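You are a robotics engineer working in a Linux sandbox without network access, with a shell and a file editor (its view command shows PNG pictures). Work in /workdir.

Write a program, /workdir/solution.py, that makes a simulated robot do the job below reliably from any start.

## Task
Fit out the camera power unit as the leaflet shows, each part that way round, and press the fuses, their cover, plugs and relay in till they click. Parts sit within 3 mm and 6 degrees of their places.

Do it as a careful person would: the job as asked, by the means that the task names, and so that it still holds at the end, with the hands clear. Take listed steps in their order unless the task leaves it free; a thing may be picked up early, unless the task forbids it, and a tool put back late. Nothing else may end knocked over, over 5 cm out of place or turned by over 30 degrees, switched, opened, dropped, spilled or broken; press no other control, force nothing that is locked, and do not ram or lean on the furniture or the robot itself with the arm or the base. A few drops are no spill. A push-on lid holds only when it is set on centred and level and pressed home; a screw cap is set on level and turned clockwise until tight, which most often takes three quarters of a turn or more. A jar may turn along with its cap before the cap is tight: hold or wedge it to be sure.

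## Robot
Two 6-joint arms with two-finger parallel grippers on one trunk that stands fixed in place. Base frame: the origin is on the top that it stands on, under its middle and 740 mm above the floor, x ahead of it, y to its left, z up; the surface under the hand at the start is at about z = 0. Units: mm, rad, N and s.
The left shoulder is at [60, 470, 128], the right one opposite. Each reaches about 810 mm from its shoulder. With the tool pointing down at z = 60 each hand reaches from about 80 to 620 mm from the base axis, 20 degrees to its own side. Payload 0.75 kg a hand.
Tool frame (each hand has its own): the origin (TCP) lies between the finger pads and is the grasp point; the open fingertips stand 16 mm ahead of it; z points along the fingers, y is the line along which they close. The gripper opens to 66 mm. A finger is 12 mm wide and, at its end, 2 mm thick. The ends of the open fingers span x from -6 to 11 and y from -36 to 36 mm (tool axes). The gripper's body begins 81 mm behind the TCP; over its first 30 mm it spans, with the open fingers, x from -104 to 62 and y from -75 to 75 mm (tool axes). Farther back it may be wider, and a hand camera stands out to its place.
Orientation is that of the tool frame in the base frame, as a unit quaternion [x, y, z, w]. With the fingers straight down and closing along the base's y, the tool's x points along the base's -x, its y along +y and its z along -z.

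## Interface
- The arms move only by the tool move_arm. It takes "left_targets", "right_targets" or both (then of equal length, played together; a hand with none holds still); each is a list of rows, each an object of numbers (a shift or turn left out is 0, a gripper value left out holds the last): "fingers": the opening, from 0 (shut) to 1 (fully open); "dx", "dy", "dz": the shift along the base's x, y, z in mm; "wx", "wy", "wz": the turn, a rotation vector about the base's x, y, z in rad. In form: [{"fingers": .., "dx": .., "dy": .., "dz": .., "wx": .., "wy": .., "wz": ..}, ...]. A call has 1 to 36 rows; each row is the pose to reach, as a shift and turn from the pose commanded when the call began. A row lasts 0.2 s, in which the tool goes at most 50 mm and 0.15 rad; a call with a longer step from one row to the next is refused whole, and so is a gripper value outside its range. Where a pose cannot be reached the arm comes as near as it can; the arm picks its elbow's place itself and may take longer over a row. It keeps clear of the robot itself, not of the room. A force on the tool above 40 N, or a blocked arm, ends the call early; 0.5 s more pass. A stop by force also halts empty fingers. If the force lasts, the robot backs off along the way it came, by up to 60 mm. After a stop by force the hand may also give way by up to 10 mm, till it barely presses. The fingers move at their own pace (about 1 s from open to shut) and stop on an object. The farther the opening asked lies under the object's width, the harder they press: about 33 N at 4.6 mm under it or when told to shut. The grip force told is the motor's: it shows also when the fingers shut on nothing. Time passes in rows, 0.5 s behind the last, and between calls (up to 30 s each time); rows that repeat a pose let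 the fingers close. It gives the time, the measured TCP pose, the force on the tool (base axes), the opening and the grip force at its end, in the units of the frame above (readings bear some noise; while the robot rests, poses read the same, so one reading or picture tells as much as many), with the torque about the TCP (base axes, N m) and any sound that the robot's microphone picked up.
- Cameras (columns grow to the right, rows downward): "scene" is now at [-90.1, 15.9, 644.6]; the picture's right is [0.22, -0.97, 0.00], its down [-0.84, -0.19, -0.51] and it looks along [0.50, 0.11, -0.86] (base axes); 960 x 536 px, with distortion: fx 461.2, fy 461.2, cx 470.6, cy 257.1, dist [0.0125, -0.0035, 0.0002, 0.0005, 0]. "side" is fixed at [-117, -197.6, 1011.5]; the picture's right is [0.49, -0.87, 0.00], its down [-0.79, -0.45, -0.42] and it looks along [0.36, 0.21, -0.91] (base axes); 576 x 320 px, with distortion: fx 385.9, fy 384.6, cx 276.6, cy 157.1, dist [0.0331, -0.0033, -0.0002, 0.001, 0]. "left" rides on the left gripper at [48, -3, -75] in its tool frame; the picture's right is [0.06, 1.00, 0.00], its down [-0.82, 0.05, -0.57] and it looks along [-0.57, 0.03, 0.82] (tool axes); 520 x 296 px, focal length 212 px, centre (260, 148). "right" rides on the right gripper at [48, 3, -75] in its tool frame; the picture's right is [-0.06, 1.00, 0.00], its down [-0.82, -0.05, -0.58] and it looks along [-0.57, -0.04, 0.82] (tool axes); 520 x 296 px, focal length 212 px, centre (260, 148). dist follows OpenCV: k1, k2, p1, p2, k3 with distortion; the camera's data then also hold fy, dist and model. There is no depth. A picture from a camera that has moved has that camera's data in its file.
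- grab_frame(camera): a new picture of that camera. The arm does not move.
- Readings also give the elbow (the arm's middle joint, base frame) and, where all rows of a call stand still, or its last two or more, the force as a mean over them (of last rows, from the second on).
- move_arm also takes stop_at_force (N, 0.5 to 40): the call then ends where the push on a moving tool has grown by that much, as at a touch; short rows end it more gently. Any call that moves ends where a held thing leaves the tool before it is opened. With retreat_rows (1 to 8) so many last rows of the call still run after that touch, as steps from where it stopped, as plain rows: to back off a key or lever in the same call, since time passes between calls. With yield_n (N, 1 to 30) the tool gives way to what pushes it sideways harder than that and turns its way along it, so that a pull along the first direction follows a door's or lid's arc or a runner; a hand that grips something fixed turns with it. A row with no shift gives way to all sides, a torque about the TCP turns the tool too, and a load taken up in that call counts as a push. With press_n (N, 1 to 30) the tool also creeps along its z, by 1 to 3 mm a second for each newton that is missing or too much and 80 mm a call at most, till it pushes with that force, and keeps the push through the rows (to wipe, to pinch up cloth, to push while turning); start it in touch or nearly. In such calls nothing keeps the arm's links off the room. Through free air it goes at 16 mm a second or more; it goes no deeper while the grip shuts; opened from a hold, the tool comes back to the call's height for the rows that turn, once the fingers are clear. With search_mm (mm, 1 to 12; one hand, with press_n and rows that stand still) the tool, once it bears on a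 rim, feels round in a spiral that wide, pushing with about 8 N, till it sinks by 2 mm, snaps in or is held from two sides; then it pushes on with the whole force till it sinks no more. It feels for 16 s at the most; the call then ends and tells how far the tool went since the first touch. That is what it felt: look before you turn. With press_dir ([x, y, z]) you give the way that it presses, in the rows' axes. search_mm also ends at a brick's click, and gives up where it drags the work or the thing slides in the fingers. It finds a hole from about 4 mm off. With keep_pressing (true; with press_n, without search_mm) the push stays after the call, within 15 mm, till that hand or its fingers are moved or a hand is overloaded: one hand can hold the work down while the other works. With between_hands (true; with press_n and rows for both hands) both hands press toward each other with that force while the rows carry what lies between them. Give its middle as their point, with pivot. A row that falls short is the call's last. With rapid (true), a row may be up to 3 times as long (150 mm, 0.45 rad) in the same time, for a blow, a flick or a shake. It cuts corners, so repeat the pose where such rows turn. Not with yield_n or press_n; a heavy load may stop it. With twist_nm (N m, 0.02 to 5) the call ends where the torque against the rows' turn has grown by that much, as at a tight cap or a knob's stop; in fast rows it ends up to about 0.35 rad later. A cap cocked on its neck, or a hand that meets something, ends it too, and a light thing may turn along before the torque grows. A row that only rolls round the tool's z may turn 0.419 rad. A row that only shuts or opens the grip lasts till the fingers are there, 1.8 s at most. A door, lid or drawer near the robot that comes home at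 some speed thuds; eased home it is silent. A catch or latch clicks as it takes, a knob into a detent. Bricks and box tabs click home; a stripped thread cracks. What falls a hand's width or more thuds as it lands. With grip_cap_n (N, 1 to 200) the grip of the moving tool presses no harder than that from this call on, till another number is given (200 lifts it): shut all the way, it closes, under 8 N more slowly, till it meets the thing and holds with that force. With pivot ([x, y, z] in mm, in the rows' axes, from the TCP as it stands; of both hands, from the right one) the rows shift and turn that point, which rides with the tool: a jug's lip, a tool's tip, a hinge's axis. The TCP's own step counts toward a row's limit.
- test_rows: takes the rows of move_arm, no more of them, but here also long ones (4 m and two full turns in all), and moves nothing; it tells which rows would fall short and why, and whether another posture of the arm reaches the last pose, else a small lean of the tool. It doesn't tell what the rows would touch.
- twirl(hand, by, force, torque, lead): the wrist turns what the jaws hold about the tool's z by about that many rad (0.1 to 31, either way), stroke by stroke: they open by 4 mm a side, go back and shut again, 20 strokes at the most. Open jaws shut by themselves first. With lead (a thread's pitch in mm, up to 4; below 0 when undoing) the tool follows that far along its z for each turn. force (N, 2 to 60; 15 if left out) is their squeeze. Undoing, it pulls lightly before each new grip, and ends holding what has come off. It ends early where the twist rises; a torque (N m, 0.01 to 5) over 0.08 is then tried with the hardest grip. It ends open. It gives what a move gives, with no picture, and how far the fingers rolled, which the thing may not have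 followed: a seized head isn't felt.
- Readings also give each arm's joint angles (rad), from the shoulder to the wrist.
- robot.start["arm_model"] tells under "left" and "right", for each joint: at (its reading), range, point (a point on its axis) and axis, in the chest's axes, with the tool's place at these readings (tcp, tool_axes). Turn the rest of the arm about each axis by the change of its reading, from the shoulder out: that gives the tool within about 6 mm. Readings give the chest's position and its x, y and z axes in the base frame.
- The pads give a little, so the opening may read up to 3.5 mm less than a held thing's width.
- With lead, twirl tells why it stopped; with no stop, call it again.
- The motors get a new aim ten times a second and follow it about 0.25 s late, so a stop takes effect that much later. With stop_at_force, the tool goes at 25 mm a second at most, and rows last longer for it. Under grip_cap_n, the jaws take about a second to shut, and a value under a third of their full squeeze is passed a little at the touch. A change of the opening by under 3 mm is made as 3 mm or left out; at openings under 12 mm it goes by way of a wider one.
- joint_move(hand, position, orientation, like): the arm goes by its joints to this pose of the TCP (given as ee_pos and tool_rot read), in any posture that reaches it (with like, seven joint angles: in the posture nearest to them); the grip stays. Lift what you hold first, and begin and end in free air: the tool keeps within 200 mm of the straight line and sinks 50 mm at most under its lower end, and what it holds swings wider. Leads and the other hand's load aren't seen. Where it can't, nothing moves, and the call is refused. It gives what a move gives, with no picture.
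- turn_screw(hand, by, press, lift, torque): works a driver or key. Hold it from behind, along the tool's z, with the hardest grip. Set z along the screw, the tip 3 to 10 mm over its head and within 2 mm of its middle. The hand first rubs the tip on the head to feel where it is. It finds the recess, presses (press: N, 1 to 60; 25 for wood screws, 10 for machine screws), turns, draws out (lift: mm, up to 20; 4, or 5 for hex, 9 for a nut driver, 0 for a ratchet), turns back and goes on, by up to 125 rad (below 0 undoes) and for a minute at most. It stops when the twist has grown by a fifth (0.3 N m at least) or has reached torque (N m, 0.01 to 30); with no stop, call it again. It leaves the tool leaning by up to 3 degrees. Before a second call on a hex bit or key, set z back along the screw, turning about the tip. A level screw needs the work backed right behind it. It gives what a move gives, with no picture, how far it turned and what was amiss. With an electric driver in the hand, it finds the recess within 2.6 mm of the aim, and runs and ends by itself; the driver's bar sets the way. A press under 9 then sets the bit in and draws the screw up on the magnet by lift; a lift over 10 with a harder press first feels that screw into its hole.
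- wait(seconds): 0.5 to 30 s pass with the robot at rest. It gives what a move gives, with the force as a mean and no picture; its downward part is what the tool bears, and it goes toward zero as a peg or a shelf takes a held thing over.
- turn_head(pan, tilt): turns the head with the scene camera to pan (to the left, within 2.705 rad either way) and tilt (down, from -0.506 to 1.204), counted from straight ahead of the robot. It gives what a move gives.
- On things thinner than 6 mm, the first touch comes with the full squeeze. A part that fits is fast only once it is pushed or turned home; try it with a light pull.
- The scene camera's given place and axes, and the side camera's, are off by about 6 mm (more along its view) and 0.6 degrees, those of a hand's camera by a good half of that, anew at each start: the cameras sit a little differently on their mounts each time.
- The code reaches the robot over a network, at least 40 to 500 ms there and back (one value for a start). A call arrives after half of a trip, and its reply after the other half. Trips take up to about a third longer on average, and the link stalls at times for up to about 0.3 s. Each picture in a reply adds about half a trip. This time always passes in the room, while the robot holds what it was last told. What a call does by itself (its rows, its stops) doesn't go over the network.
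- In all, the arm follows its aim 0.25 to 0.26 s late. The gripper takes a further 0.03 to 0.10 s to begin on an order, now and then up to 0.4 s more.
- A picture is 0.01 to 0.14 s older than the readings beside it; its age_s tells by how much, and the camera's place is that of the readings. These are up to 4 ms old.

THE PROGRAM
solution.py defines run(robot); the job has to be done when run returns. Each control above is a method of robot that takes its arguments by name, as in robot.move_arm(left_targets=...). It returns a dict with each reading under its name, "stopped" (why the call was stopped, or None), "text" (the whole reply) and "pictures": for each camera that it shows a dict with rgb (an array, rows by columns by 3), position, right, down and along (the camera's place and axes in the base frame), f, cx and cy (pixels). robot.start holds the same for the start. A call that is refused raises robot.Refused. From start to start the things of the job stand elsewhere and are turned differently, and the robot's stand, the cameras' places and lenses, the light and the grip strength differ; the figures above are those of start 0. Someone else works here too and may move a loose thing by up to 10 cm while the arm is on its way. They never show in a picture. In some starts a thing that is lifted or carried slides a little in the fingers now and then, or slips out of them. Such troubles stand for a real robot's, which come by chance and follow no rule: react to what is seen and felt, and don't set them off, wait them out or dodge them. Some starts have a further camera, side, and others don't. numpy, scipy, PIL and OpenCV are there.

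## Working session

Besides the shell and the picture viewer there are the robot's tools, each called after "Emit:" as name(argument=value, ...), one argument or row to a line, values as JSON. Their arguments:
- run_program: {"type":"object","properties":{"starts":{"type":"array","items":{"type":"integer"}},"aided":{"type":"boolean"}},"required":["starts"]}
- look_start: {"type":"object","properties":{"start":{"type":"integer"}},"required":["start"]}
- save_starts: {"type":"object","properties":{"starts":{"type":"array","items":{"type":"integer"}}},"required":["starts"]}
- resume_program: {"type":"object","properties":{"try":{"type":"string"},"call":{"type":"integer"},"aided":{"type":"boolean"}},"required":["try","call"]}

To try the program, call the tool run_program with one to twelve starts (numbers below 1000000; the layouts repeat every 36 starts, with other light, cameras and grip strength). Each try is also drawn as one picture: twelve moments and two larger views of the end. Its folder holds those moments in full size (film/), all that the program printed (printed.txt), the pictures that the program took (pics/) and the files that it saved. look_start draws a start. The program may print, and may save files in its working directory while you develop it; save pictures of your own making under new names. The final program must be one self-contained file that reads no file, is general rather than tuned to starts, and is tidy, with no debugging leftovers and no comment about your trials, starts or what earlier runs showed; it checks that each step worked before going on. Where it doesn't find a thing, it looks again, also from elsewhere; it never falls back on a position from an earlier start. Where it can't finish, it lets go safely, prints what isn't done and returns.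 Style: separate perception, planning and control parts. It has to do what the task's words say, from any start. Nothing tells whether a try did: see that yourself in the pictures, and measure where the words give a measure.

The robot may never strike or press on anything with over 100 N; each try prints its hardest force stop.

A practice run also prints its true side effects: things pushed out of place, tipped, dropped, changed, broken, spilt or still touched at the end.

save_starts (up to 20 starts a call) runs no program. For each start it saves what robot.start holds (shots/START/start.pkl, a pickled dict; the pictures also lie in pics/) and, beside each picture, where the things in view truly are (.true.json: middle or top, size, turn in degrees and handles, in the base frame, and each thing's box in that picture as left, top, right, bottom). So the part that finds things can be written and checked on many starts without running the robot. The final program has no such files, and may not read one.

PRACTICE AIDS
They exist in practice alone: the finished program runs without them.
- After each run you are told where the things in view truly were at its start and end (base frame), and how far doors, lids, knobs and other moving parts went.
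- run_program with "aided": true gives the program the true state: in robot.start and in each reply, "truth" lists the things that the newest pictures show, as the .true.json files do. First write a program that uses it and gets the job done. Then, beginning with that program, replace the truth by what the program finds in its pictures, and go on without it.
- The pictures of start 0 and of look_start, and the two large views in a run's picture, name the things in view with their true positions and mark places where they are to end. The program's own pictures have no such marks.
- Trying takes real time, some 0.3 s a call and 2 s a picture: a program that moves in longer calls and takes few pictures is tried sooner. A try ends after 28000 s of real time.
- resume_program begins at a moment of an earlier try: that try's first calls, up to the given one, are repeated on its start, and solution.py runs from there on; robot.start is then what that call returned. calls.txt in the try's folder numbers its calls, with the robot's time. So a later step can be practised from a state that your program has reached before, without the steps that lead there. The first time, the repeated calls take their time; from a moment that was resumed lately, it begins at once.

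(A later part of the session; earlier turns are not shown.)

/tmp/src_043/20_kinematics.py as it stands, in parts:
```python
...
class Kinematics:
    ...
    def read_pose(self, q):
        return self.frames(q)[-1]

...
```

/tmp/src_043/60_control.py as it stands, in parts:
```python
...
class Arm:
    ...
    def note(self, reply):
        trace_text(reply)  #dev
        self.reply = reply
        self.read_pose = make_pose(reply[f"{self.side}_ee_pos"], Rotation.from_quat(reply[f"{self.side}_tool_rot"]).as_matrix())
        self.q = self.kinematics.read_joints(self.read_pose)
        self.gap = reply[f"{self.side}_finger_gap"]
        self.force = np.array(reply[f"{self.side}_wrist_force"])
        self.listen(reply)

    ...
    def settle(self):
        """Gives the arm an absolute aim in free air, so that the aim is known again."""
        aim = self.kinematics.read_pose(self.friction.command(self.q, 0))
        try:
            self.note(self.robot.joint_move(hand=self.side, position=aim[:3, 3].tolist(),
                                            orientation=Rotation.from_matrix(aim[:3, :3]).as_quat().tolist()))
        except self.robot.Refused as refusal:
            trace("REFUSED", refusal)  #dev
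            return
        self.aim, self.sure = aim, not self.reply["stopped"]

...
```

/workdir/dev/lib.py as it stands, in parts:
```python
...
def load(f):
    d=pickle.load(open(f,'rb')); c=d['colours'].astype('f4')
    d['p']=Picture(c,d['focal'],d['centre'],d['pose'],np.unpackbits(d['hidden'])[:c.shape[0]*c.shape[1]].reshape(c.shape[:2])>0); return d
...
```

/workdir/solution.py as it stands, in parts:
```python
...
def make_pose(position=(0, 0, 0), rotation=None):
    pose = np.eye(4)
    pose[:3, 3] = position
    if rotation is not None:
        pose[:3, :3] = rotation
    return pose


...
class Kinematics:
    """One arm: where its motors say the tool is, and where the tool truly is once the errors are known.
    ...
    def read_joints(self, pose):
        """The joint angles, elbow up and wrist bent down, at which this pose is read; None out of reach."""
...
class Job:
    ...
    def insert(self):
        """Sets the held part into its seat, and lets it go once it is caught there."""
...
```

```bash
cd /workdir; cat src/70_job.py
```

```text
# ======================================================================================
# The job
# ======================================================================================

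ATTEMPTS = 12


class Job:
    """Takes the leaflet's steps in their order, and checks each before the next."""

    def __init__(self, robot):
        self.scene = Scene()
        self.cell = Cell(robot, self.scene)
        self.left, self.hold, self.trouble = self.cell.arms["left"], None, None

    def run(self):
        for parts in (self.scene.parts[:self.scene.parts.index(self.scene.cover)], self.scene.parts):
            for _ in range(3):
                if not all(part.done or self.attempt(self.fit, part) for part in parts):
                    return
                for part in self.scene.within_reach():
                    self.attempt(self.check, part)
                if all(part.done for part in parts):
                    break
            else:
                return

    def attempt(self, step, *arguments):
        """Takes a step till it works. Whatever goes wrong, the hands are first freed and the table is looked at anew."""
        for earlier in range(ATTEMPTS):
            try:
                if earlier:
                    self.get_clear()
                    self.cell.survey()
                step(*arguments)
                return True
            except Exception as trouble:
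                self.trouble = trouble
                trace("TROUBLE", trouble if isinstance(trouble, Trouble) else "CRASH " + __import__("traceback").format_exc())  #dev
        return False

    def finish(self):
        missing = ", ".join(part.kind.name for part in self.scene.parts if not part.done)
        print(f"Not done: {missing}. The last trouble: {self.trouble}." if missing else "All parts are fitted.")
        self.attempt(self.get_clear)
        for side in self.cell.arms:
            self.attempt(self.cell.park, side)

    def get_clear(self):
        """After trouble: lays down what is held, and takes the hands out of touch."""
        for _ in range(2):
            with suppress(Trouble, self.cell.robot.Refused):
                self.lay_aside()
        if self.hold is not None:
            part, seat = self.hold.part, self.scene.chassis.pose @ self.hold.part.seat
            part.last_seen, part.tumbled = apply(self.hold.pose, part.shape.centre), True
            part.seated = np.linalg.norm((part.last_seen - apply(seat, part.shape.centre))[:2]) < 8
            part.pose = shift(z=part.kind.entry) @ seat if part.seated else self.hold.pose
            trace("  lost", part.last_seen, part.seated)  #dev
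            self.let_go()
        for arm in self.cell.arms.values():
            least = min(arm.pose[2, 3] + 40, 190) if isinstance(self.trouble, NoWay) else 70
            if arm.pose[2, 3] < least:
                arm.rise(least - arm.pose[2, 3])

    def lay_aside(self):
        hold = self.hold
        if hold is not None and not self.hear(hold.part) and hold.arm.set_gap(0) and hold.arm.gap > 2:
            hold.part.tumbled |= hold.part.kind.thin or hold.loose
            hold.part.failed_picks.append(hold.origin @ hold.grip.pose)
            hold.arm.rise(max(5.0, 45 - hold.pose[2, 3]))
            self.put(spare_place(self.cell.planners[hold.arm.side], hold.part, hold.origin, hold.tool, hold.grip.width))

    def fit(self, part):
        checkpoint("fit " + part.kind.name, self)  #dev
        if not part.seated:
            self.find(part)
            for _ in range(5):
                move = self.choose(part)
                if move is None:
                    break
                if isinstance(move, Shove):
                    self.shove(part, move)
                    continue
                self.pick(part, move)
                if move.place is None:
                    self.insert()
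                    break
                self.put(move.place)
            else:
                raise Trouble("it can't be brought into a hold that fits")
        self.secure(part)

    def check(self, part):
        checkpoint("check " + part.kind.name, self)  #dev
        if part.seated:
            self.secure(part)

    # Finding

    def find(self, part):
        """Gets a rough pose of the part: from the head, else by going over the table with the hands."""
        for pan in (0.1, 0.45, -0.25):
            self.cell.survey(pan)
            if self.scene.chassis.pose is not None:
                break
        else:
            raise Trouble("the chassis is not in sight")
        self.cell.calibrate("left")
        for place in self.hiding_places(part) if part.pose is None else ():
            side = "left" if place[1] > -80 else "right"
            self.cell.calibrate(side)
            try:
                picture = self.cell.view(side, place, 230)
            except Trouble:
                continue
            keep("search " + part.kind.name, picture)  #dev
            self.scene.seek(part, picture)
            if part.pose is not None:
                return self.scene.note_clutter()
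        if part.pose is None:
            self.scene.missed.clear()
            part.tumbled = True
            raise Trouble("it is nowhere to be seen")

    def hiding_places(self, part):
        places = [] if part.last_seen is None else [part.last_seen]
        places += [thing.centre for thing in self.scene.clutter if thing.shape.size.max() < 160]
        places += [thing.centre for thing in self.scene.stand()] + [self.scene.chassis.centre]
        rows = [(x, y, 0) for row, y in enumerate(range(540, -400, -170)) for x in (110, 280, 450)[::(-1) ** row]]
        return [np.r_[place[:2], 10.0] for place in places + rows]

    def choose(self, part):
        """Measures the part with the hand that is to take it, and plans that move; None if it turns out to be in its seat."""
        side = "left" if part.centre[1] > -40 or any(self.handling(part).picks("left")) else "right"
        self.locate(side, part)
        for seat in seats_of(part, np.eye(4)):
            off = step_between(self.scene.chassis.pose @ seat, part.pose)
            if np.linalg.norm(off[:2]) < 2.5 and off[2] < part.kind.rim - 2 and np.linalg.norm(off[3:]) < 10 * DEG:
                part.seat, part.seated = seat, True
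                return None
        move = self.handling(part).next_move(["left", "right"])
        if move is not None and move.side != side:
            self.locate(move.side, part)
            move = self.handling(part).next_move([move.side])
        if move is None or len(part.failed_picks) > 1:
            move = self.handling(part).best_shove() or move
        if move is None:
            raise Trouble("there is no way to take it")
        return move

    def handling(self, part):
        return Handling(self.cell.planners, part, self.scene.chassis.pose)

    def locate(self, side, part):
        """Measures a part's pose from two sides, and from a third where it has tumbled or doesn't show clearly."""
        self.cell.calibrate(side)
        kind, pictures, pose, clear = part.kind, [], None, False
        while len(pictures) < 3 and not clear:
            pictures.append(self.cell.view(side, part.centre, 145 if kind.small else 205, pictures, [part]))
            if len(pictures) > 1 and not part.tumbled:
                pose, clear = recognise(pictures, part)
        if pose is None:
            pose = recognise_fallen(pictures, part, self.scene.backdrop(part))
            part.tumbled |= pose is not None
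        for picture in pictures: keep("look " + kind.name, picture, [(kind.name, part.pose if pose is None else pose)])  #dev
        if pose is None or self.scene.taken(apply(pose, part.shape.centre), part):
            self.scene.missed.append((kind, part.centre))
            part.tumbled |= sum(other is kind for other, _ in self.scene.missed) > 1
            raise Trouble("it is not where it seemed to be")
        if kind.hollow and pose[:3, 2] @ part.laid[:3, 2] < 0:
            pose = pose @ half_turn(part.shape, 0)
        part.pose, part.last_seen = pose, apply(pose, part.shape.centre)
        if part.tumbled and part.doubt:
            self.scene.note_clutter()
        part.doubt = 0.0
        self.scene.sight_neighbours(pictures, part)

    # Taking and laying down

    def pick(self, part, move):
        arm, grip, shape = self.cell.arms[move.side], move.grip, part.kind.fine
        trace("pick", part.kind.name, move.side, "cost", move.cost, "gap", move.gap, "depth", grip.depth, "width", grip.width, (part.pose @ grip.pose)[:3, 2], "staged" if move.place is not None else "")  #dev
        away = part.pose[:3, :3] @ upward(part.pose)
        part.failed_picks.append(part.pose @ grip.pose)
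        self.cell.travel(move.side, shift(*(grip.depth + 14) * away) @ part.pose @ grip.pose, move.gap)
        picture = arm.look()
        fit = fit_closely(picture, shape, part.pose, [1.5, 1.5, 0.3], 0.015, picture.pose[:3, :3])
        trace("  above", fit.share, step_between(part.pose, fit.pose) * D, "ev", evidence(picture, shape, fit.pose))  #dev
        keep("above " + part.kind.name, picture, [(part.kind.name, fit.pose)])  #dev
        if evidence(picture, shape, fit.pose) < (0.18 if part.tumbled else 0.3):
            raise Trouble("it is no longer there")
        part.pose, goal = fit.pose, fit.pose @ grip.pose
        for height in (grip.depth + 3, 2.5, -0.7, -1.2, -2.0):
            if not arm.move(shift(*height * away) @ goal, 6, free=height > 0):
                raise Trouble("the hand met something on its way down")
            short = step_between(goal, arm.pose)[:3] @ away
            blocked = short > max(height + 3.5, 0.7 * grip.depth) and arm.force[2] > 10
            if blocked or (height < 0 and short < 0.2 * grip.depth):
                break
        off = step_between(np.eye(4), inverse(goal) @ arm.pose)
        trace("  down", height, step_between(goal, arm.pose) * D, arm.force)  #dev
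        if short > 0.7 * grip.depth:
            raise Trouble("the fingers do not get down beside it")
        grasp = grip.pose @ shift(off[0], 0, off[2]) @ turn(1, off[4])
        self.hold = hold = Hold(arm, part, grip, part.pose, grasp, grasp)
        arm.set_gap(0)
        trace("  shut", arm.gap, step_between(goal, arm.pose) * D)  #dev
        if not hold.firm():
            self.let_go()
            raise Trouble("the fingers did not shut on it as they should")
        part.failed_picks.clear()
        arm.move(shift(z=22) @ goal, 6)
        self.hear(part)
        part.seated = part.clicked = False
        self.regard(1.0)
        hold.grasp = hold.tool

    def shove(self, part, shove):
        """Pushes the part along, for as far as it goes lightly."""
        self.cell.calibrate(shove.side)
        arm, start, way = self.cell.arms[shove.side], shove.start, unit(shove.step)
        lift = apply(part.pose, part.shape.corners)[:, 2].max() - apply(start, TIP)[2] + 12
        trace("shove", part.kind.name, shove.side, shove.step, "cost", shove.cost, start[:3, 2])  #dev
        self.cell.travel(shove.side, shift(z=lift) @ start, 0.0)
        part.failed_picks.clear()
        drags = []
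        for step in [(0, 0, lift - 9), (0, 0, 2), *np.linspace(0, shove.step, int(np.linalg.norm(shove.step) / 12) + 2)]:
            went = arm.move(shift(*step) @ start, 5, free=step[2] > 0)
            drags += [-arm.force @ way] * bool(step @ way > 0)
            trace("  shoved", step, step_between(shift(*step) @ start, arm.pose) * D, arm.force)  #dev
            if not went or np.linalg.norm((shift(*step) @ start - arm.pose)[:3, 3]) > 6 or (drags and drags[-1] > drags[0] + 6):
                break
        part.pose = shift(*way * max(0.0, (arm.pose - start)[:3, 3] @ way - SHOVE_START)) @ part.pose
        part.last_seen, part.tumbled = part.centre, True
        arm.move(shift(*-SHOVE_START * way) @ arm.pose, 5, free=False)
        arm.rise(lift + 10, 6)

    def regard(self, doubt):
        """Looks at the held part and notes how it sits in the fingers; gives the picture."""
        hold = self.hold
        if not hold.firm():
            raise Trouble("it has slipped out")
        picture = hold.arm.look(hold.grip.width + 2.5)
        downs = np.unique([[0, 0, -1], (-hold.pose[:3, :3] @ hold.origin[2, :3]).round(1)], axis=0)
        slides = [down * length for down in downs for length in np.arange(3, hold.grip.depth + 5, 2.5)]
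        score, hold.part.pose = fit_held(picture, hold.arm.pose, hold.part.kind.fine, hold.grasp, doubt, slides)
        hold.tool = inverse(hold.part.pose) @ hold.arm.pose
        slid = np.linalg.norm(apply(inverse(hold.tool) - inverse(hold.grasp), hold.part.shape.centre)) > 3.5
        hold.loose |= score < (0.25 if not slid else 1.0 if hold.part.kind.small else 0.45)
        trace("  held", hold.arm.gap, "SLID" if slid else "LOOSE" if hold.loose else "", step_between(inverse(hold.grasp), inverse(hold.tool)) * D, "ev", score)  #dev
        keep("held " + hold.part.kind.name, picture, [(hold.part.kind.name, hold.part.pose)], tool=hold.arm.pose, gap=hold.arm.gap, grasp=hold.grasp, doubt=doubt, chassis=self.scene.chassis.pose)  #dev
        if slid:
            hold.grasp = hold.tool
        return picture

    def put(self, place):
        hold = self.hold
        self.cell.travel(hold.arm.side, shift(z=14) @ place @ hold.tool, None, hold)
        self.regard(0.7)
        for height in (3, -0.7):
            hold.arm.move(shift(z=height) @ place @ hold.tool, 5, free=height > 0)
        hold.part.pose = hold.part.laid = place
        hold.part.last_seen = hold.part.centre
        self.let_go()

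    def let_go(self):
        hold, self.hold = self.hold, None
        top = apply(hold.pose, hold.part.shape.corners)[:, 2].max()
        hold.arm.set_gap(min(FULL_GAP, max(hold.arm.gap, hold.grip.width) + 9))
        hold.arm.rise(max(0.0, top - apply(hold.arm.pose, TIP_CORNERS)[:, 2].min()) + 18, 6)

    # Fitting

    def insert(self):
        """Sets the held part into its seat, and lets it go once it is caught there."""
        hold, arm, chassis = self.hold, self.left, self.scene.chassis
        part, kind = hold.part, hold.part.kind
        way = best_seat(self.cell.planners["left"], part, chassis.pose, hold.tool, hold.grip.width)[0]
        if way is None:
            raise Trouble("held like this, it does not go into its seat")
        part.seat = seats_of(part, np.eye(4))[way]

        def goal(height):
            return shift(z=height) @ chassis.pose @ part.seat @ hold.tool

        def aim_anew():
            if not self.scene.sight_chassis(self.regard(0.5)):
                raise Trouble("the chassis is not where it was")
            trace("  off seat", off() * D, arm.force, truth_note(self, part))  #dev

        def off():
            return step_between(goal(0), arm.pose)

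        def caught():
            over = np.linalg.norm(off()[:2]) < (3 if kind.thin else 6)
            return off()[2] < kind.rim if self.hear(part) else -6 < off()[2] < kind.catch and over

        def hover(height):
            if not arm.move(goal(kind.rim + height), 4) or off()[2] > kind.rim + height + 6:
                blocked()

        def blocked():
            if kind.hollow and part.tumbled:
                hold.take_as_upside_down()
            raise Trouble("something is in its way")

        def lower():
            for height in (3, 2, 1, 0.5):
                hover(height)
                if np.linalg.norm(off()[:2]) < 0.6 or off()[2] > kind.rim + height + 3:
                    break
            trace("  lined up", height, off() * D)  #dev
            for height in np.arange(kind.rim - 2, kind.entry - (0.5 if kind.thin else 3), -2.5):
                if not arm.move(goal(height), 3, free=False) or off()[2] > height + 3.5:
                    break
            trace("  lowered", height, off() * D, arm.force)  #dev
            if kind.hollow and off()[2] > kind.rim + 6:
                blocked()
            if not kind.thin and not caught() and off()[2] < kind.rim + 4:
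                arm.feel_in(10 if kind.clicks else 6)
            if kind.clicks and not self.hear(part) and off()[2] < kind.rim - 1.5:
                self.bear_down(part, goal(0), 16, -1 if kind.thin else -3, 1.6 if kind.thin else 4.0)

        self.cell.travel("left", goal(kind.rim + 14), None, hold)
        checkpoint("insert " + kind.name, self)  #dev
        for step in (lambda: hover(6), lower, lambda: arm.rise(kind.rim + 12 - off()[2], 4)) * 4:
            aim_anew()
            if caught():
                arm.push(arm.pose, 3)
                part.seated = True
                return self.let_go()
            if hold.loose:
                raise Trouble("it has moved in the fingers")
            step()
        raise Trouble("it does not find its way into its seat")

    def hear(self, part):
        """Whether the part at hand has clicked in. After a pop no part is trusted to be fast."""
        while self.left.sounds:
            sound = self.left.sounds.pop(0)
            for other in self.scene.within_reach() if sound == "pop" else ():
                other.clicked = False
            part.clicked |= sound == "snap"
        return part.clicked

    def bear_down(self, part, goal, most, lowest, aside):
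        """Pushes harder and harder, up to this force, till the part clicks or the tool gets this far under or off its goal."""
        arm, clicked, lean = self.left, self.hear(part), np.zeros(2)
        off = step_between(goal, arm.pose)
        for force in range(6, most + 1, 5):
            going = arm.push(shift(*lean, max(0.0, off[2])) @ goal, force)
            off = step_between(goal, arm.pose)
            trace("  push", force, off * D, arm.force, lean)  #dev
            astray = off[2] < lowest or (force > 6 and np.linalg.norm(off[:2]) > aside)
            if astray or not going or np.linalg.norm(arm.force) > 32 or (force > 6 and self.hear(part) > clicked):
                break
            lean = np.clip(lean - 0.5 * off[:2], -3, 3)

    def inspect(self, part):
        """Measures a part in the chassis; gives its step from its seat, or None if it doesn't show there."""
        picture = self.left.look()
        if not self.scene.sight_chassis(picture):
            raise Trouble("the chassis is not where it was")
        seat, shape = self.scene.chassis.pose @ part.seat, part.kind.fine
        picture = picture.without([other for other in self.scene.within_reach() if hides(other, part, picture)])
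        poses = [fit_closely(picture, shape, shift(z=height) @ seat, [1, 1, 3], 0.03).pose for height in (0, 3, 6, 9)]
        scores = [evidence(picture, shape, pose) for pose in poses]
        part.pose = poses[int(np.argmax(scores))]
        if part.kind.thin and not self.hear(part):
            part.pose = fit_rocked(picture, shape, seat, part.pose)
        trace("  inspect", part.kind.name, step_between(seat, part.pose) * D, "ev", (100 * np.array(scores)).astype(int), truth_note(self, part))  #dev
        keep("inspect " + part.kind.name, picture, [(part.kind.name, part.pose), ("chassis", self.scene.chassis.pose)])  #dev
        plain = clearness(picture, shape, part.pose) > 0.7 if part.kind.small else marks_show(picture, shape, part.pose)
        shows = (plain or self.hear(part)) and evidence(picture, shape, part.pose) > 0.35
        return step_between(seat, part.pose) if shows else None

    def secure(self, part):
        """Checks a part that was let go in its seat, and presses it till it is fast; takes it out again if it won't be.

        Its height is taken from a picture and, after a press, from where the fingertips met it.
        """
        seat, kind, felt = self.scene.chassis.pose @ part.seat, part.kind, np.inf
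        tool, gap = pressing_tool(self.cell.planners["left"], part, seat, self.left.q)
        self.cell.travel("left", shift(z=26 if kind.clicks else 45) @ seat @ tool, FULL_GAP)
        for presses in range(4):
            off, clicked = self.inspect(part), self.hear(part)
            if sum((off is not None, clicked, -3.5 < felt < 1.0)) <= (felt < -3.5):
                part.seated = part.clicked = part.done = False
                part.tumbled, part.last_seen = True, part.centre
                raise Trouble("it is not in its seat")
            low, off = off is not None and off[2] < 2.8, np.zeros(6) if off is None else off
            tilt = 0.0 if clicked else np.linalg.norm(off[3:5])
            if not kind.clicks:
                home, forces = felt < 2.5 or (low and part.done and not presses), (6,)
            elif clicked:
                home, forces = felt < 1.8 or (low and (presses or part.done)), (11, 11, 26)
            else:
                home, forces = presses > 1 and felt < 1.0 and np.linalg.norm(off[:2]) < 2 and tilt < 5 * DEG, (26, 26)
            if home:
                part.clicked, part.done = kind.clicks, True
                return
            if tilt > 11 * DEG or presses >= len(forces):
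                break
            felt = self.press(part, tool, gap, max(0.0, off[2]), forces[presses])
        part.done = False
        self.refit(part)

    def press(self, part, tool, gap, above, force):
        """Presses on a part's top with the fingertips; gives how far above its seat they found it."""
        arm, goal, before = self.left, self.scene.chassis.pose @ part.seat @ tool, self.left.pose[2, 3]
        arm.move(shift(z=above + 12) @ goal, 6)
        arm.set_gap(gap)
        for height in (above + 6, above + 2, above):
            arm.move(shift(z=height) @ goal, 4, free=height > above)
        self.bear_down(part, goal, force, -4, 4.0)
        felt = step_between(goal, arm.pose)[2]
        arm.rise(before - arm.pose[2, 3], 6)
        arm.set_gap(FULL_GAP)
        return felt

    def refit(self, part):
        """Lifts a part that sits badly, and sets it in once more."""
        if not part.kind.clicks:
            part.tumbled = True
            self.locate("left", part)
        move = self.handling(part).fitting_move()
        if move is not None:
            self.pick(part, move)
            self.insert()
        raise Trouble("it did not sit right")


def hides(other, part, picture):
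    """Whether one part stands between the camera and another."""
    eye = picture.pose[:3, 3]
    rays = (apply(part.pose, part.shape.corners) - eye) @ other.pose[:3, :3]
    return other is not part and (other.shape.cast(apply(inverse(other.pose), eye), rays)[0] < 1).any()


def run(robot):
    robot = Counted(robot)  #dev
    job = Job(robot)
    job = resumed(job)  #dev
    job.run()
    job.finish()
    judge(robot)  #dev
```

```bash
cd /workdir; cat src/20_kinematics.py src/50_planning.py; python3 - <<'E'
import pickle
s=pickle.load(open('shots/247/start.pkl','rb'))
for k,v in s.items():
    if k not in('pictures','text','arm_model'): print(k,v)
E
```

```text
JOINT_LIMITS = np.array([[-3.05, 3.05], [-1.8, 1.22], [0.035, 3.1], [-3.05, 3.05], [-1.83, 2.19], [-3.05, 3.05]])
UPPER_ARM, FOREARM, HAND = np.array([59.55, 0.0, 300.0]), 300.0, 199.74
FLANGE = turn(1, np.pi / 2)
STIFFNESS = np.array([147.0, 240.0, 290.0, 72.0, 105.0, 9.0])
FULL_GAP, WIDEST, EASY_REACH = 66.0, 58.0, 560.0


class Kinematics:
    """One arm: where its motors say the tool is, and where the tool truly is once the errors are known.

    The errors are six joint offsets, the give of four joints under gravity, a step of the
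    tool on the wrist and a step of the arm's foot.
    """

    ERROR_SIZES = np.r_[0.03, 0.03, 0.03, 0.06, 0.05, 0.06, 0.001, 0.002, 0.008, 0.008,
                        0.6, 0.6, 0.8, 0.006, 0.006, 0.006, 1.0, 1.0, 1.0, 0.002, 0.002, 0.002]
    USUAL_ERRORS = np.r_[np.zeros(6), 0.0, -0.002, -0.007, -0.005, np.zeros(12)]

    def __init__(self, side):
        self.sign = -1 if side == "left" else 1
        self.foot = shift(60.0, -470.0 * self.sign, 127.9)
        along, right = unit(np.array([-0.575, -0.0342 * self.sign, 0.8175])), np.array([-0.06 * self.sign, 0.998, 0.0])
        right = unit(right - along * (right @ along))
        self.read_mount = make_pose((48.0, 2.8 * self.sign, -74.9 + 0.6 * (self.sign > 0)),
                                    np.c_[right, np.cross(along, right), along])
        self.mount = self.read_mount
        self.errors = self.USUAL_ERRORS

    def note_camera(self, tool, place):
        """Takes in how far the camera's given place stands out along its view."""
        out = apply(inverse(tool @ self.read_mount), place)[2]
        self.mount = self.read_mount = self.read_mount @ shift(z=out * (abs(out) > 1))

    def frames(self, q):
        """The poses of the six joints and of the tool."""
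        steps = (turn(2, self.sign * q[0]), turn(1, q[1]), shift(*UPPER_ARM) @ turn(1, q[2] - np.pi / 2),
                 shift(FOREARM) @ turn(0, self.sign * q[3]), turn(1, q[4]), turn(0, self.sign * q[5]),
                 shift(HAND) @ FLANGE)
        frames = [self.foot @ steps[0]]
        for step in steps[1:]:
            frames.append(frames[-1] @ step)
        return frames

    def read_pose(self, q):
        return self.frames(q)[-1]

    def jacobian(self, q):
        frames = np.array(self.frames(q))
        axes = frames[range(6), :3, (2, 1, 1, 0, 1, 0)] * np.array([self.sign, 1, 1, self.sign, 1, self.sign])[:, None]
        return np.c_[np.cross(axes, frames[6, :3, 3] - frames[:6, :3, 3]), axes].T

    def push_slopes(self, q, point):
        """How far a point of the tool moves with each joint; turned over, the joints' torques for a force there."""
        slopes = self.jacobian(q)
        return slopes[:3] + np.cross(slopes[3:].T, self.read_pose(q)[:3, :3] @ point).T

    def read_joints(self, pose):
        """The joint angles, elbow up and wrist bent down, at which this pose is read; None out of reach."""
        wrist = pose[:3, 3] - HAND * pose[:3, 2] - self.foot[:3, 3]
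        reach, upper, crook = np.linalg.norm(wrist), np.linalg.norm(UPPER_ARM), np.arctan2(UPPER_ARM[0], UPPER_ARM[2])
        if not 20 < reach < upper + FOREARM:
            return None
        shoulder = np.arccos(wrist[2] / reach) - crook
        shoulder -= np.arccos((upper ** 2 + reach ** 2 - FOREARM ** 2) / (2 * upper * reach))
        elbow = np.pi + crook - np.arccos((upper ** 2 + FOREARM ** 2 - reach ** 2) / (2 * upper * FOREARM))
        hand = (turn(2, heading(wrist)) @ turn(1, shoulder + elbow - np.pi / 2)).T @ pose @ FLANGE.T
        return np.array([self.sign * heading(wrist), shoulder, elbow, self.sign * np.arctan2(hand[1, 0], -hand[2, 0]),
                         np.arccos(np.clip(hand[0, 0], -1, 1)), self.sign * np.arctan2(hand[0, 1], hand[0, 2])])

    @staticmethod
    def weight_torques(q):
        """About what gravity puts on each joint, in N m."""
        slope = q[1] + q[2] - np.pi / 2
        to_elbow, to_wrist = 0.3 * np.sin(q[1]) + 0.06 * np.cos(q[1]), 0.3 * np.cos(slope)
        hand = 0.79 * (np.cos(slope) * np.cos(q[4]) - np.sin(slope) * np.cos(q[3]) * np.sin(q[4]))
        roll = -0.79 * np.cos(slope) * np.sin(q[3]) * np.sin(q[4])
        pitch = 0.79 * (np.cos(slope) * np.cos(q[3]) * np.cos(q[4]) - np.sin(slope) * np.sin(q[4]))
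        return np.array([0.0, 23.3 * to_elbow + 13.7 * to_wrist + hand, 13.7 * to_wrist + hand, roll, pitch, 0.0])

    def _joint_errors(self, q, errors):
        return errors[:6] + np.r_[0, errors[6:10], 0] * self.weight_torques(q)

    def true_pose(self, q, errors=None):
        errors = self.errors if errors is None else errors
        arm = inverse(self.foot) @ self.read_pose(q + self._joint_errors(q, errors))
        return moved(self.foot, errors[16:]) @ arm @ moved(np.eye(4), errors[10:16])

    def true_joints(self, pose):
        """The joint readings at which the tool truly has this pose; None out of reach."""
        arm = inverse(moved(self.foot, self.errors[16:])) @ pose @ inverse(moved(np.eye(4), self.errors[10:16]))
        q = self.read_joints(self.foot @ arm)
        if q is None:
            return None
        return q - self._joint_errors(q - self._joint_errors(q, self.errors), self.errors)

    def move_foot(self, change):
        self.errors = np.r_[self.errors[:16], step_between(self.foot, change @ moved(self.foot, self.errors[16:]))]


# ======================================================================================
# Planning
# ======================================================================================

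FINGER_SECTIONS = np.array([[0.0, -2.6, 9.4, 1.8], [3.4, -2.6, 9.4, 2.0], [36.0, -14.5, 15.3, 17.6],
                            [52.0, -20.0, 22.0, 24.0], [71.0, -27.0, 30.0, 36.0], [97.0, -27.0, 30.0, 42.0]])
TIP_CORNERS = np.array([[-2.6, 0.0, 16.0], [9.4, 0.0, 16.0]])
TIP = TIP_CORNERS.mean(0)


def finger_balls():
    """Balls (x, y, z, radius) that cover a finger, with y counted from its pad."""
    balls = []
    for back in (0, 3, 6, 9.5, 14, 19, 25, 33, 43, 55, 68, 83):
        low, high, thick = (np.interp(back, FINGER_SECTIONS[:, 0], column) for column in FINGER_SECTIONS.T[1:])
        balls += [(x, y, 16 - back, 0.06 * back) for x in np.linspace(low, high, 3) for y in (0, thick)]
    return np.array(balls)


def housing_balls():
    balls = [(0, 0, z, 38) for z in (-135, -165, -200)]
    for low, high in (((-22, -75, -111), (22, 75, -81)), ((-104, -21, -135), (-60, 21, -92)), ((26, -18, -100), (62, 18, -66))):
        axes = [np.linspace(start, end, int((end - start) / 19) + 2) for start, end in zip(low, high)]
        balls += [(*point, 4) for point in np.stack(np.meshgrid(*axes), -1).reshape(-1, 3)]
    return np.array(balls)


FINGER_BALLS, HOUSING_BALLS = finger_balls(), housing_balls()


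def hand_balls(gap):
    fingers = FINGER_BALLS + [0, gap / 2, 0, 0]
    return np.vstack([fingers, fingers * [1, -1, 1, 1], HOUSING_BALLS])


def load_balls(shape, grip):
    """Balls that cover a held part, in the tool's frame."""
    axes = [np.linspace(low, high, int((high - low) / 14) + 2) for low, high in shape.bounds.T]
    points = apply(inverse(grip), np.stack(np.meshgrid(*axes), -1).reshape(-1, 3))
    return np.c_[points, np.ones(len(points))]


def clearances(things, points, radii):
    """How far each ball keeps off the things, up to 30 mm."""
    least = np.full(len(points), 30.0)
    low, high = points.min(0) - 80, points.max(0) + 80
    for thing in things:
        corners = apply(thing.pose, thing.shape.corners)
        if np.all(corners.max(0) > low) and np.all(corners.min(0) < high):
            local, bounds = apply(inverse(thing.pose), points), thing.shape.bounds
            near = np.flatnonzero(np.maximum(bounds[0] - local, local - bounds[1]).max(1) - radii < 30 + thing.doubt)
            least[near] = np.minimum(least[near], thing.shape.distances(local[near]) - radii[near] - thing.doubt)
    return least


def strain(q):
    """A cost of a posture: it grows toward the joints' limits and a straight wrist or elbow, and is infinite beyond."""
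    if q is None or q[4] < 0.25 or q[2] < 0.72 or np.any(abs(q - JOINT_LIMITS.mean(1)) > np.ptp(JOINT_LIMITS, axis=1) / 2 - 0.05):
        return np.inf
    excesses = 0.7 - q[4], 1.0 - q[2], q[2] - 2.6, abs(q[0]) - 2.1, abs(q[5]) - 2.7
    return np.maximum(0, excesses) @ (3, 2, 2, 2, 2)


def straight_path(kinematics, start, end, speed):
    """The joint readings along a straight move that starts and ends slowly; None where the arm can't follow."""
    step = step_between(start, end)
    rows = int(1.5 * max(np.linalg.norm(step[:3]), 300 * np.linalg.norm(step[3:])) / speed) + 1
    path = [kinematics.true_joints(moved(start, step * share)) for share in eased(rows)]
    if any(q is None for q in path) or (rows > 1 and abs(np.diff(path, axis=0)).max() > 0.6):
        return None
    return path


class Planner:
    """Finds postures and ways for one arm among the things on the table."""

    def __init__(self, kinematics, scene):
        self.kinematics, self.scene, self.bumps = kinematics, scene, []

    def clearance(self, path, balls, skip=()):
        """For each posture, how far the arm and these balls on its tool keep off the things, the table and itself.

        The robot keeps clear of its post and of the arm's foot by its own readings, so there the hand counts where it is read.
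        A posture in which the arm has met something unseen counts as blocked.
        """
        things = self.scene.things(skip)
        points, own = [], []
        for q in path:
            frames = self.kinematics.frames(q)
            shoulder, elbow, wrist = frames[1][:3, 3], frames[2][:3, 3], frames[3][:3, 3]
            hand = apply(self.kinematics.true_pose(q), balls[:, :3])
            bend = apply(frames[1], UPPER_ARM * [0, 0, 1])
            points.append(np.vstack([hand, np.linspace(elbow, wrist, 7), np.linspace(bend, shoulder, 6)[:3]]))
            read = apply(frames[-1], balls[:, :3])
            upper_arm = np.linalg.norm(hand[:, None] - np.linspace(elbow, shoulder, 8)[2:], axis=2).min(1) - 48
            foot = np.maximum(np.linalg.norm((read - shoulder)[:, :2], axis=1) - 117, read[:, 2] - 86)
            post = clearances(self.scene.fixtures[:1], read, balls[:, 3]).min() - 2
            bumps = [120 * abs(q - bump).max() - 8 for bump in self.bumps]
            own.append(min((np.minimum(upper_arm, foot) - balls[:, 3]).min(), post, *bumps))
        points, radii = np.vstack(points), np.tile(np.r_[balls[:, 3], 45, np.full(6, 34), 45, 38, 34], len(path))
        least = np.minimum(clearances(things, points, radii), np.where(radii < 0.7, points[:, 2] + 4, points[:, 2] - radii))
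        return np.minimum(least.reshape(len(path), -1).min(1), own)

    def posture(self, pose):
        q = self.kinematics.true_joints(pose)
        return q if strain(q) < np.inf else None

    def room_at(self, poses, gap, skip=()):
        """The least clearance of the hand at these poses; minus infinity where one is out of reach."""
        path = [self.posture(pose) for pose in poses]
        return -np.inf if any(q is None for q in path) else self.clearance(path, hand_balls(gap), skip).min()

    def _swing(self, start, end, speed):
        """From joints to joints, without sinking under the heights at the ends."""
        ends = self.kinematics.true_pose(start), self.kinematics.true_pose(end)
        rows = int(1.5 * max(np.linalg.norm(ends[1][:3, 3] - ends[0][:3, 3]), 300 * abs(end - start).max()) / speed) + 1
        path = []
        for share in eased(rows):
            q = start + (end - start) * share
            pose = self.kinematics.true_pose(q)
            level = self.posture(shift(z=ends[0][2, 3] * (1 - share) + ends[1][2, 3] * share - pose[2, 3]) @ pose)
            path.append(q if level is None or abs(level - q).max() > 0.5 else level)
        return path

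    def _raised(self, pose, height):
        """The pose raised to a height, and drawn in where that would stretch the arm so that its friction reads as a push."""
        wrist, lift = pose[:3, 3] - HAND * pose[:3, 2] - self.kinematics.foot[:3, 3], max(0, height - pose[2, 3])
        reach = np.sqrt(max(np.linalg.norm(wrist), EASY_REACH) ** 2 - (wrist[2] + lift) ** 2)
        return shift(*unit(wrist[:2]) * min(0, reach - np.linalg.norm(wrist[:2])), lift) @ pose

    def _ways(self, start, goal, speed):
        ends = self.kinematics.true_pose(start), self.kinematics.true_pose(goal)
        middle = (start + goal) / 2
        vias = [np.r_[middle[0] + aside, shoulder, elbow, 0, 1.5, middle[5]]
                for aside in (0, -0.35, 0.35) for shoulder, elbow in ((-0.1, 1.7), (-0.2, 1.3), (0.2, 1.1))]
        for via in [None] + vias:
            for height in (0, 50, 70, 90, 115, 150, 200, 260):
                tops = [self._raised(pose, height) for pose in ends]
                up = straight_path(self.kinematics, ends[0], tops[0], 0.7 * speed)
                down = straight_path(self.kinematics, tops[1], ends[1], 0.6 * speed)
                over = self.posture(tops[1])
                if up is not None and down is not None and over is not None:
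                    stops = [up[-1], over] if via is None else [up[-1], via, over]
                    yield up + [q for pair in zip(stops, stops[1:]) for q in self._swing(*pair, speed)] + down

    def route(self, start, pose, balls, margin, speed, skip=()):
        """The lowest way to a pose that keeps the margin, but for near its ends; None if there is none."""
        goal = self.posture(pose)
        if goal is None:
            return None
        at_ends = self.clearance([start, goal], balls, skip)
        for path in self._ways(start, goal, speed):
            fine = [q for before, after in zip([start] + path, path) for q in ((before + after) / 2, after)]
            tips = np.array([self.kinematics.true_pose(q)[:3, 3] for q in [start] + fine])
            gone = np.cumsum(np.linalg.norm(np.diff(tips, axis=0), axis=1))
            needed = np.minimum(np.minimum(at_ends[0] + 0.1 * gone, at_ends[1] + 0.1 * (gone[-1] - gone)) - 1.5, margin)
            if all(np.all(self.clearance(fine[first::4], balls, skip) >= needed[first::4]) for first in range(min(4, len(fine)))):
                return path
        return None

    def views(self, point, distance, tilts, margin, skip=()):
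        """Poses from which the camera sees a point past the fingers, with their joint readings."""
        mount = self.kinematics.mount
        sight = mount[:3, 3] + mount[:3, :3] @ unit(np.array([0, -0.08, 1.0])) * distance
        things, found = self.scene.things(skip), []
        for yaw in np.arange(12) * 30 * DEG:
            for tilt in tilts:
                pose = shift(*point) @ turn(2, yaw) @ turn(1, tilt * DEG) @ DOWN @ shift(*-sight)
                q = self.posture(pose)
                if q is not None and self.clearance([q], hand_balls(FULL_GAP))[0] > margin:
                    ray = np.linspace(point, apply(pose, mount[:3, 3]), 16)[1:]
                    found.append(View(pose, q, unit(ray[-1] - point), min(0, clearances(things, ray, np.full(15, 8.0)).min())))
        return found


@dataclass
class View:
    pose: np.ndarray
    q: np.ndarray
    toward: np.ndarray
    blocked: float


def view_cost(view, q, partners, earlier):
    """Least for a view with nothing in the way, near the present posture, well apart from its partners and not had before."""
    alike = max((view.toward @ toward for toward in partners), default=0.0)
    repeats = sum(max(0, 20 * (view.toward @ toward - 0.95)) for toward in earlier)
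    return strain(view.q) - 0.3 * view.blocked + 0.4 * abs(view.q - q).max() + 12 * max(0, alike - 0.72) + 2 * repeats


def spread_views(views, q, count):
    """So many views that differ most in their joints, in an order that keeps the ways short."""
    if not views:
        return []
    weights = np.array([3.0, 2.5, 2.5, 1.0, 1.3, 0.6])
    chosen = [min(views, key=lambda view: abs(view.q - q).max())]
    while len(chosen) < min(count, len(views)):
        chosen.append(max(views, key=lambda view: min(np.linalg.norm((view.q - other.q) * weights) for other in chosen)
                          - strain(view.q)))
    order = [chosen.pop(0)]
    while chosen:
        order.append(chosen.pop(int(np.argmin([abs(view.q - order[-1].q).max() for view in chosen]))))
    return order
stopped None
clock 0.0
left_ee_pos [375.4, 464.1, 298.7]
left_tool_rot [0.0, 1.0, 0.002, -0.005]
left_wrist_force [0.1, -0.6, -1.1]
left_ft_torque [-0.03, -0.02, -0.03]
left_finger_gap 66.0
left_finger_force 0.1
left_joint angles [0.021, -0.113, 0.0, 1.464, -0.002, 1.803, 0.019]
left_elbow [85.3, 469.9, 433.0]
right_ee_pos [289.9, 13.1, 211.1]
right_tool_rot [-0.001, 1.0, -0.002, -0.001]
right_wrist_force [-1.4, -2.3, -1.2]
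right_ft_torque [0.14, -0.09, 0.01]
right_finger_gap 66.0
right_finger_force 0.0
right_joint angles [1.127, 0.862, 0.0, 0.248, 0.0, 2.035, 1.124]
right_elbow [175.0, -228.9, 278.0]
chest position [0.0, -0.1, 128.0]
chest axes [[1.0, 0.0004, 0.0], [-0.0004, 1.0, 0.0], [0.0, 0.0, 1.0]]
head pan, tilt [0.497, 1.094]
```

```bash
cd /workdir; cat > /tmp/st.py <<'E'
import pickle,glob,sys,os
import numpy as np
sys.path.insert(0,'/workdir')
import solution as S
from scipy.spatial.transform import Rotation
rows=[]
for d in sorted(glob.glob('shots/*/start.pkl'),key=lambda p:int(p.split('/')[1])):
    s=pickle.load(open(d,'rb')); n=int(d.split('/')[1])
    for side in('left','right'):
        k=S.Kinematics(side)
        P=S.make_pose(s[side+'_ee_pos'],Rotation.from_quat(s[side+'_tool_rot']).as_matrix())
        q=k.read_joints(P); j=np.delete(s[side+'_joint angles'],2)
        rows.append((n,side,P[:3,3],j,q))
print(len(rows)//2,'starts')
J=np.array([r[3] for r in rows]); print(J.min(0),J.max(0))
for side in('left','right'):
    P=np.array([r[2] for r in rows if r[1]==side]); print(side,P.min(0),P.max(0))
for r in sorted(rows,key=lambda r:r[3][2])[:14]: print(r[0],r[0]%36,r[1],r[2],r[3],None if r[4] is None else (r[4]-r[3]).round(3))
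print([ (r[0],r[1],r[2]) for r in rows if r[0]%36==31])
E
python3 /tmp/st.py; ls shots | tr '\n' ' '
```

```text
37 starts
[-0.475 -0.342  0.248 -0.003  1.491 -0.475] [1.127e+00 8.620e-01 1.759e+00 2.000e-03 2.035e+00 1.124e+00]
left [276.6  26.9 208.6] [411.8 464.1 331.4]
right [ 278.3 -636.1  195.4] [413.6  13.1 305.3]
247 31 right [289.9  13.1 211.1] [1.127 0.862 0.248 0.    2.035 1.124] None
25 25 left [353.6  26.9 208.6] [0.986 0.806 0.368 0.002 1.983 0.983] [-0.    -0.001  0.003 -0.002 -0.003  0.001]
20 20 right [290.    6.3 209.9] [1.121 0.766 0.442 0.002 1.946 1.117] [-0.     0.    -0.001 -0.001  0.    -0.   ]
29 29 left [350.7  52.8 235.1] [0.962 0.66  0.552 0.    1.948 0.96 ] [ 0.    -0.001 -0.002 -0.    -0.001  0.   ]
10 10 right [289.7  -0.4 209.2] [1.115 0.707 0.555 0.002 1.895 1.112] [ 0.001 -0.003  0.004 -0.002 -0.003 -0.   ]
11 11 right [352.1 -38.7 208.9] [0.976 0.693 0.581 0.    1.885 0.974] [-0.    -0.001  0.002 -0.001 -0.002  0.002]
4 4 right [352. -39. 209.] [0.976 0.688 0.59  0.    1.88  0.972] [-0.     0.001 -0.003 -0.001  0.002  0.001]
12 12 right [352.  -41.4 209.4] [0.974 0.672 0.618 0.    1.868 0.97 ] [-0.     0.001 -0.003 -0.003  0.     0.001]
19 19 right [289.4 -23.1 237. ] [1.096 0.614 0.625 0.    1.916 1.094] [ 0.001 -0.002  0.003 -0.002 -0.002  0.001]
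34 34 right [286.4 -46.3 264.2] [1.08  0.529 0.679 0.002 1.948 1.079] [-0.001  0.001 -0.005 -0.001  0.003 -0.001]
26 26 right [350.9 -50.1 209. ] [0.965 0.62  0.712 0.    1.826 0.962] [ 0.    -0.003  0.005 -0.    -0.003 -0.001]
32 32 right [284.5 -56.1 266.7] [1.073 0.475 0.759 0.    1.92  1.072] [ 0.001 -0.002  0.004 -0.001 -0.004 -0.   ]
22 22 right [348.5 -60.9 209.9] [0.956 0.559 0.815 0.002 1.784 0.955] [ 0.    -0.    -0.001 -0.001  0.    -0.001]
1 1 left [344.9  83.  240.4] [0.935 0.487 0.831 0.    1.838 0.934] [ 0.001  0.001 -0.001  0.001  0.002  0.002]
[(31, 'left', array([309.9, 339.2, 308.2])), (31, 'right', array([ 395.7, -470.1,  204.8])), (247, 'left', array([375.4, 464.1, 298.7])), (247, 'right', array([289.9,  13.1, 211.1]))]
0 1 10 11 12 13 14 15 16 17 18 19 2 20 21 22 23 24 247 25 26 27 28 29 3 30 31 32 33 34 35 4 5 6 7 8 9 
```

```bash
cd /workdir; cat dev/ed.py; cat build.py; python3 - <<'E'
import sys; sys.path.insert(0,'dev')
import re
p='src/60_control.py'; t=open(p).read()
old='''        self.q = self.kinematics.read_joints(self.read_pose)
        self.gap ='''
new='''        angles, exact = np.delete(reply[f"{self.side}_joint angles"], 2), self.kinematics.read_joints(self.read_pose)
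        self.q = angles if exact is None else exact
        self.gap ='''
assert t.count(old)==1; t=t.replace(old,new)
old='''        """Gives the arm an absolute aim in free air, so that the aim is known again."""
        aim = self.kinematics.read_pose(self.friction.command(self.q, 0))
        try:
            self.note(self.robot.joint_move(hand=self.side, position=aim[:3, 3].tolist(),
                                            orientation=Rotation.from_matrix(aim[:3, :3]).as_quat().tolist()))
'''
new='''        """Gives the arm an absolute aim in free air, so that the aim is known again; a stretched elbow is bent a little."""
        command = self.friction.command(self.q + max(0.0, 0.6 - self.q[2]) * np.array([0, -0.5, 1, 0, -0.5, 0]), 0)
        aim = self.kinematics.read_pose(command)
        try:
            self.note(self.robot.joint_move(hand=self.side, position=aim[:3, 3].tolist(), like=np.insert(command, 2, 0).tolist(),
                                            orientation=Rotation.from_matrix(aim[:3, :3]).as_quat().tolist()))
'''
assert t.count(old)==1; t=t.replace(old,new)
open(p,'w').write(t)
E
ls dev/e4*.py; cat dev/e41.py | head -60
```

```text
def sub(f,a,b):
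    f=f if '/' in f else '/workdir/src/'+f
    s=open(f).read(); assert s.count(a)==1,(f,a,s.count(a)); open(f,'w').write(s.replace(a,b))
import sys,glob,re
"""build.py [final | experiment-file]"""
mode=sys.argv[1] if len(sys.argv)>1 else 'dev'
text=''.join(open(f).read() for f in sorted(glob.glob('/workdir/src/[1-8]*.py')))
if mode=='final':
    text=''.join(l for l in text.splitlines(True) if not l.rstrip().endswith('#dev'))
else:
    text+=open('/workdir/dev/devtools.py').read()
    if mode!='dev': text+=open(mode).read()
open('/workdir/solution.py','w').write(text.rstrip()+'\n'); compile(text,'solution.py','exec'); print(len(text.splitlines()),'lines')
dev/e40.py
dev/e41.py
STATE='/workdir/runs/040_start123/keep/state_633.pkl'
def run(robot):
    robot=Counted(robot); job=resumed(Job(robot))
    part=next(p for p in job.scene.parts if not p.done)
    print(job.attempt(job.fit,part), job.trouble); job.finish(); judge(robot)
```

Emit:
save_starts(
  starts=[300,301,302,303,304,305,306,307,308,309,310,311,312,313,314,315,316,317,318,319],
)

```text
shots/300: start.pkl, pics/000_scene.true.json, pics/000_right.true.json, pics/000_left.true.json, pics/000_side.true.json
shots/301: start.pkl, pics/000_scene.true.json, pics/000_right.true.json, pics/000_left.true.json, pics/000_side.true.json
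shots/302: start.pkl, pics/000_scene.true.json, pics/000_right.true.json, pics/000_left.true.json, pics/000_side.true.json
shots/303: start.pkl, pics/000_scene.true.json, pics/000_right.true.json, pics/000_left.true.json, pics/000_side.true.json
shots/304: start.pkl, pics/000_scene.true.json, pics/000_right.true.json, pics/000_left.true.json, pics/000_side.true.json
shots/305: start.pkl, pics/000_scene.true.json, pics/000_right.true.json, pics/000_left.true.json, pics/000_side.true.json
shots/306: start.pkl, pics/000_scene.true.json, pics/000_right.true.json, pics/000_left.true.json, pics/000_side.true.json
shots/307: start.pkl, pics/000_scene.true.json, pics/000_right.true.json, pics/000_left.true.json, pics/000_side.true.json
shots/308: start.pkl, pics/000_scene.true.json, pics/000_right.true.json, pics/000_left.true.json, pics/000_side.true.json
shots/309: start.pkl, pics/000_scene.true.json, pics/000_right.true.json, pics/000_left.true.json, pics/000_side.true.json
shots/310: start.pkl, pics/000_scene.true.json, pics/000_right.true.json, pics/000_left.true.json, pics/000_side.true.json
shots/311: start.pkl, pics/000_scene.true.json, pics/000_right.true.json, pics/000_left.true.json, pics/000_side.true.json
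shots/312: start.pkl, pics/000_scene.true.json, pics/000_right.true.json, pics/000_left.true.json, pics/000_side.true.json
shots/313: start.pkl, pics/000_scene.true.json, pics/000_right.true.json, pics/000_left.true.json, pics/000_side.true.json
shots/314: start.pkl, pics/000_scene.true.json, pics/000_right.true.json, pics/000_left.true.json, pics/000_side.true.json
shots/315: start.pkl, pics/000_scene.true.json, pics/000_right.true.json, pics/000_left.true.json, pics/000_side.true.json
shots/316: start.pkl, pics/000_scene.true.json, pics/000_right.true.json, pics/000_left.true.json, pics/000_side.true.json
shots/317: start.pkl, pics/000_scene.true.json, pics/000_right.true.json, pics/000_left.true.json, pics/000_side.true.json
shots/318: start.pkl, pics/000_scene.true.json, pics/000_right.true.json, pics/000_left.true.json, pics/000_side.true.json
shots/319: start.pkl, pics/000_scene.true.json, pics/000_right.true.json, pics/000_left.true.json, pics/000_side.true.json
```

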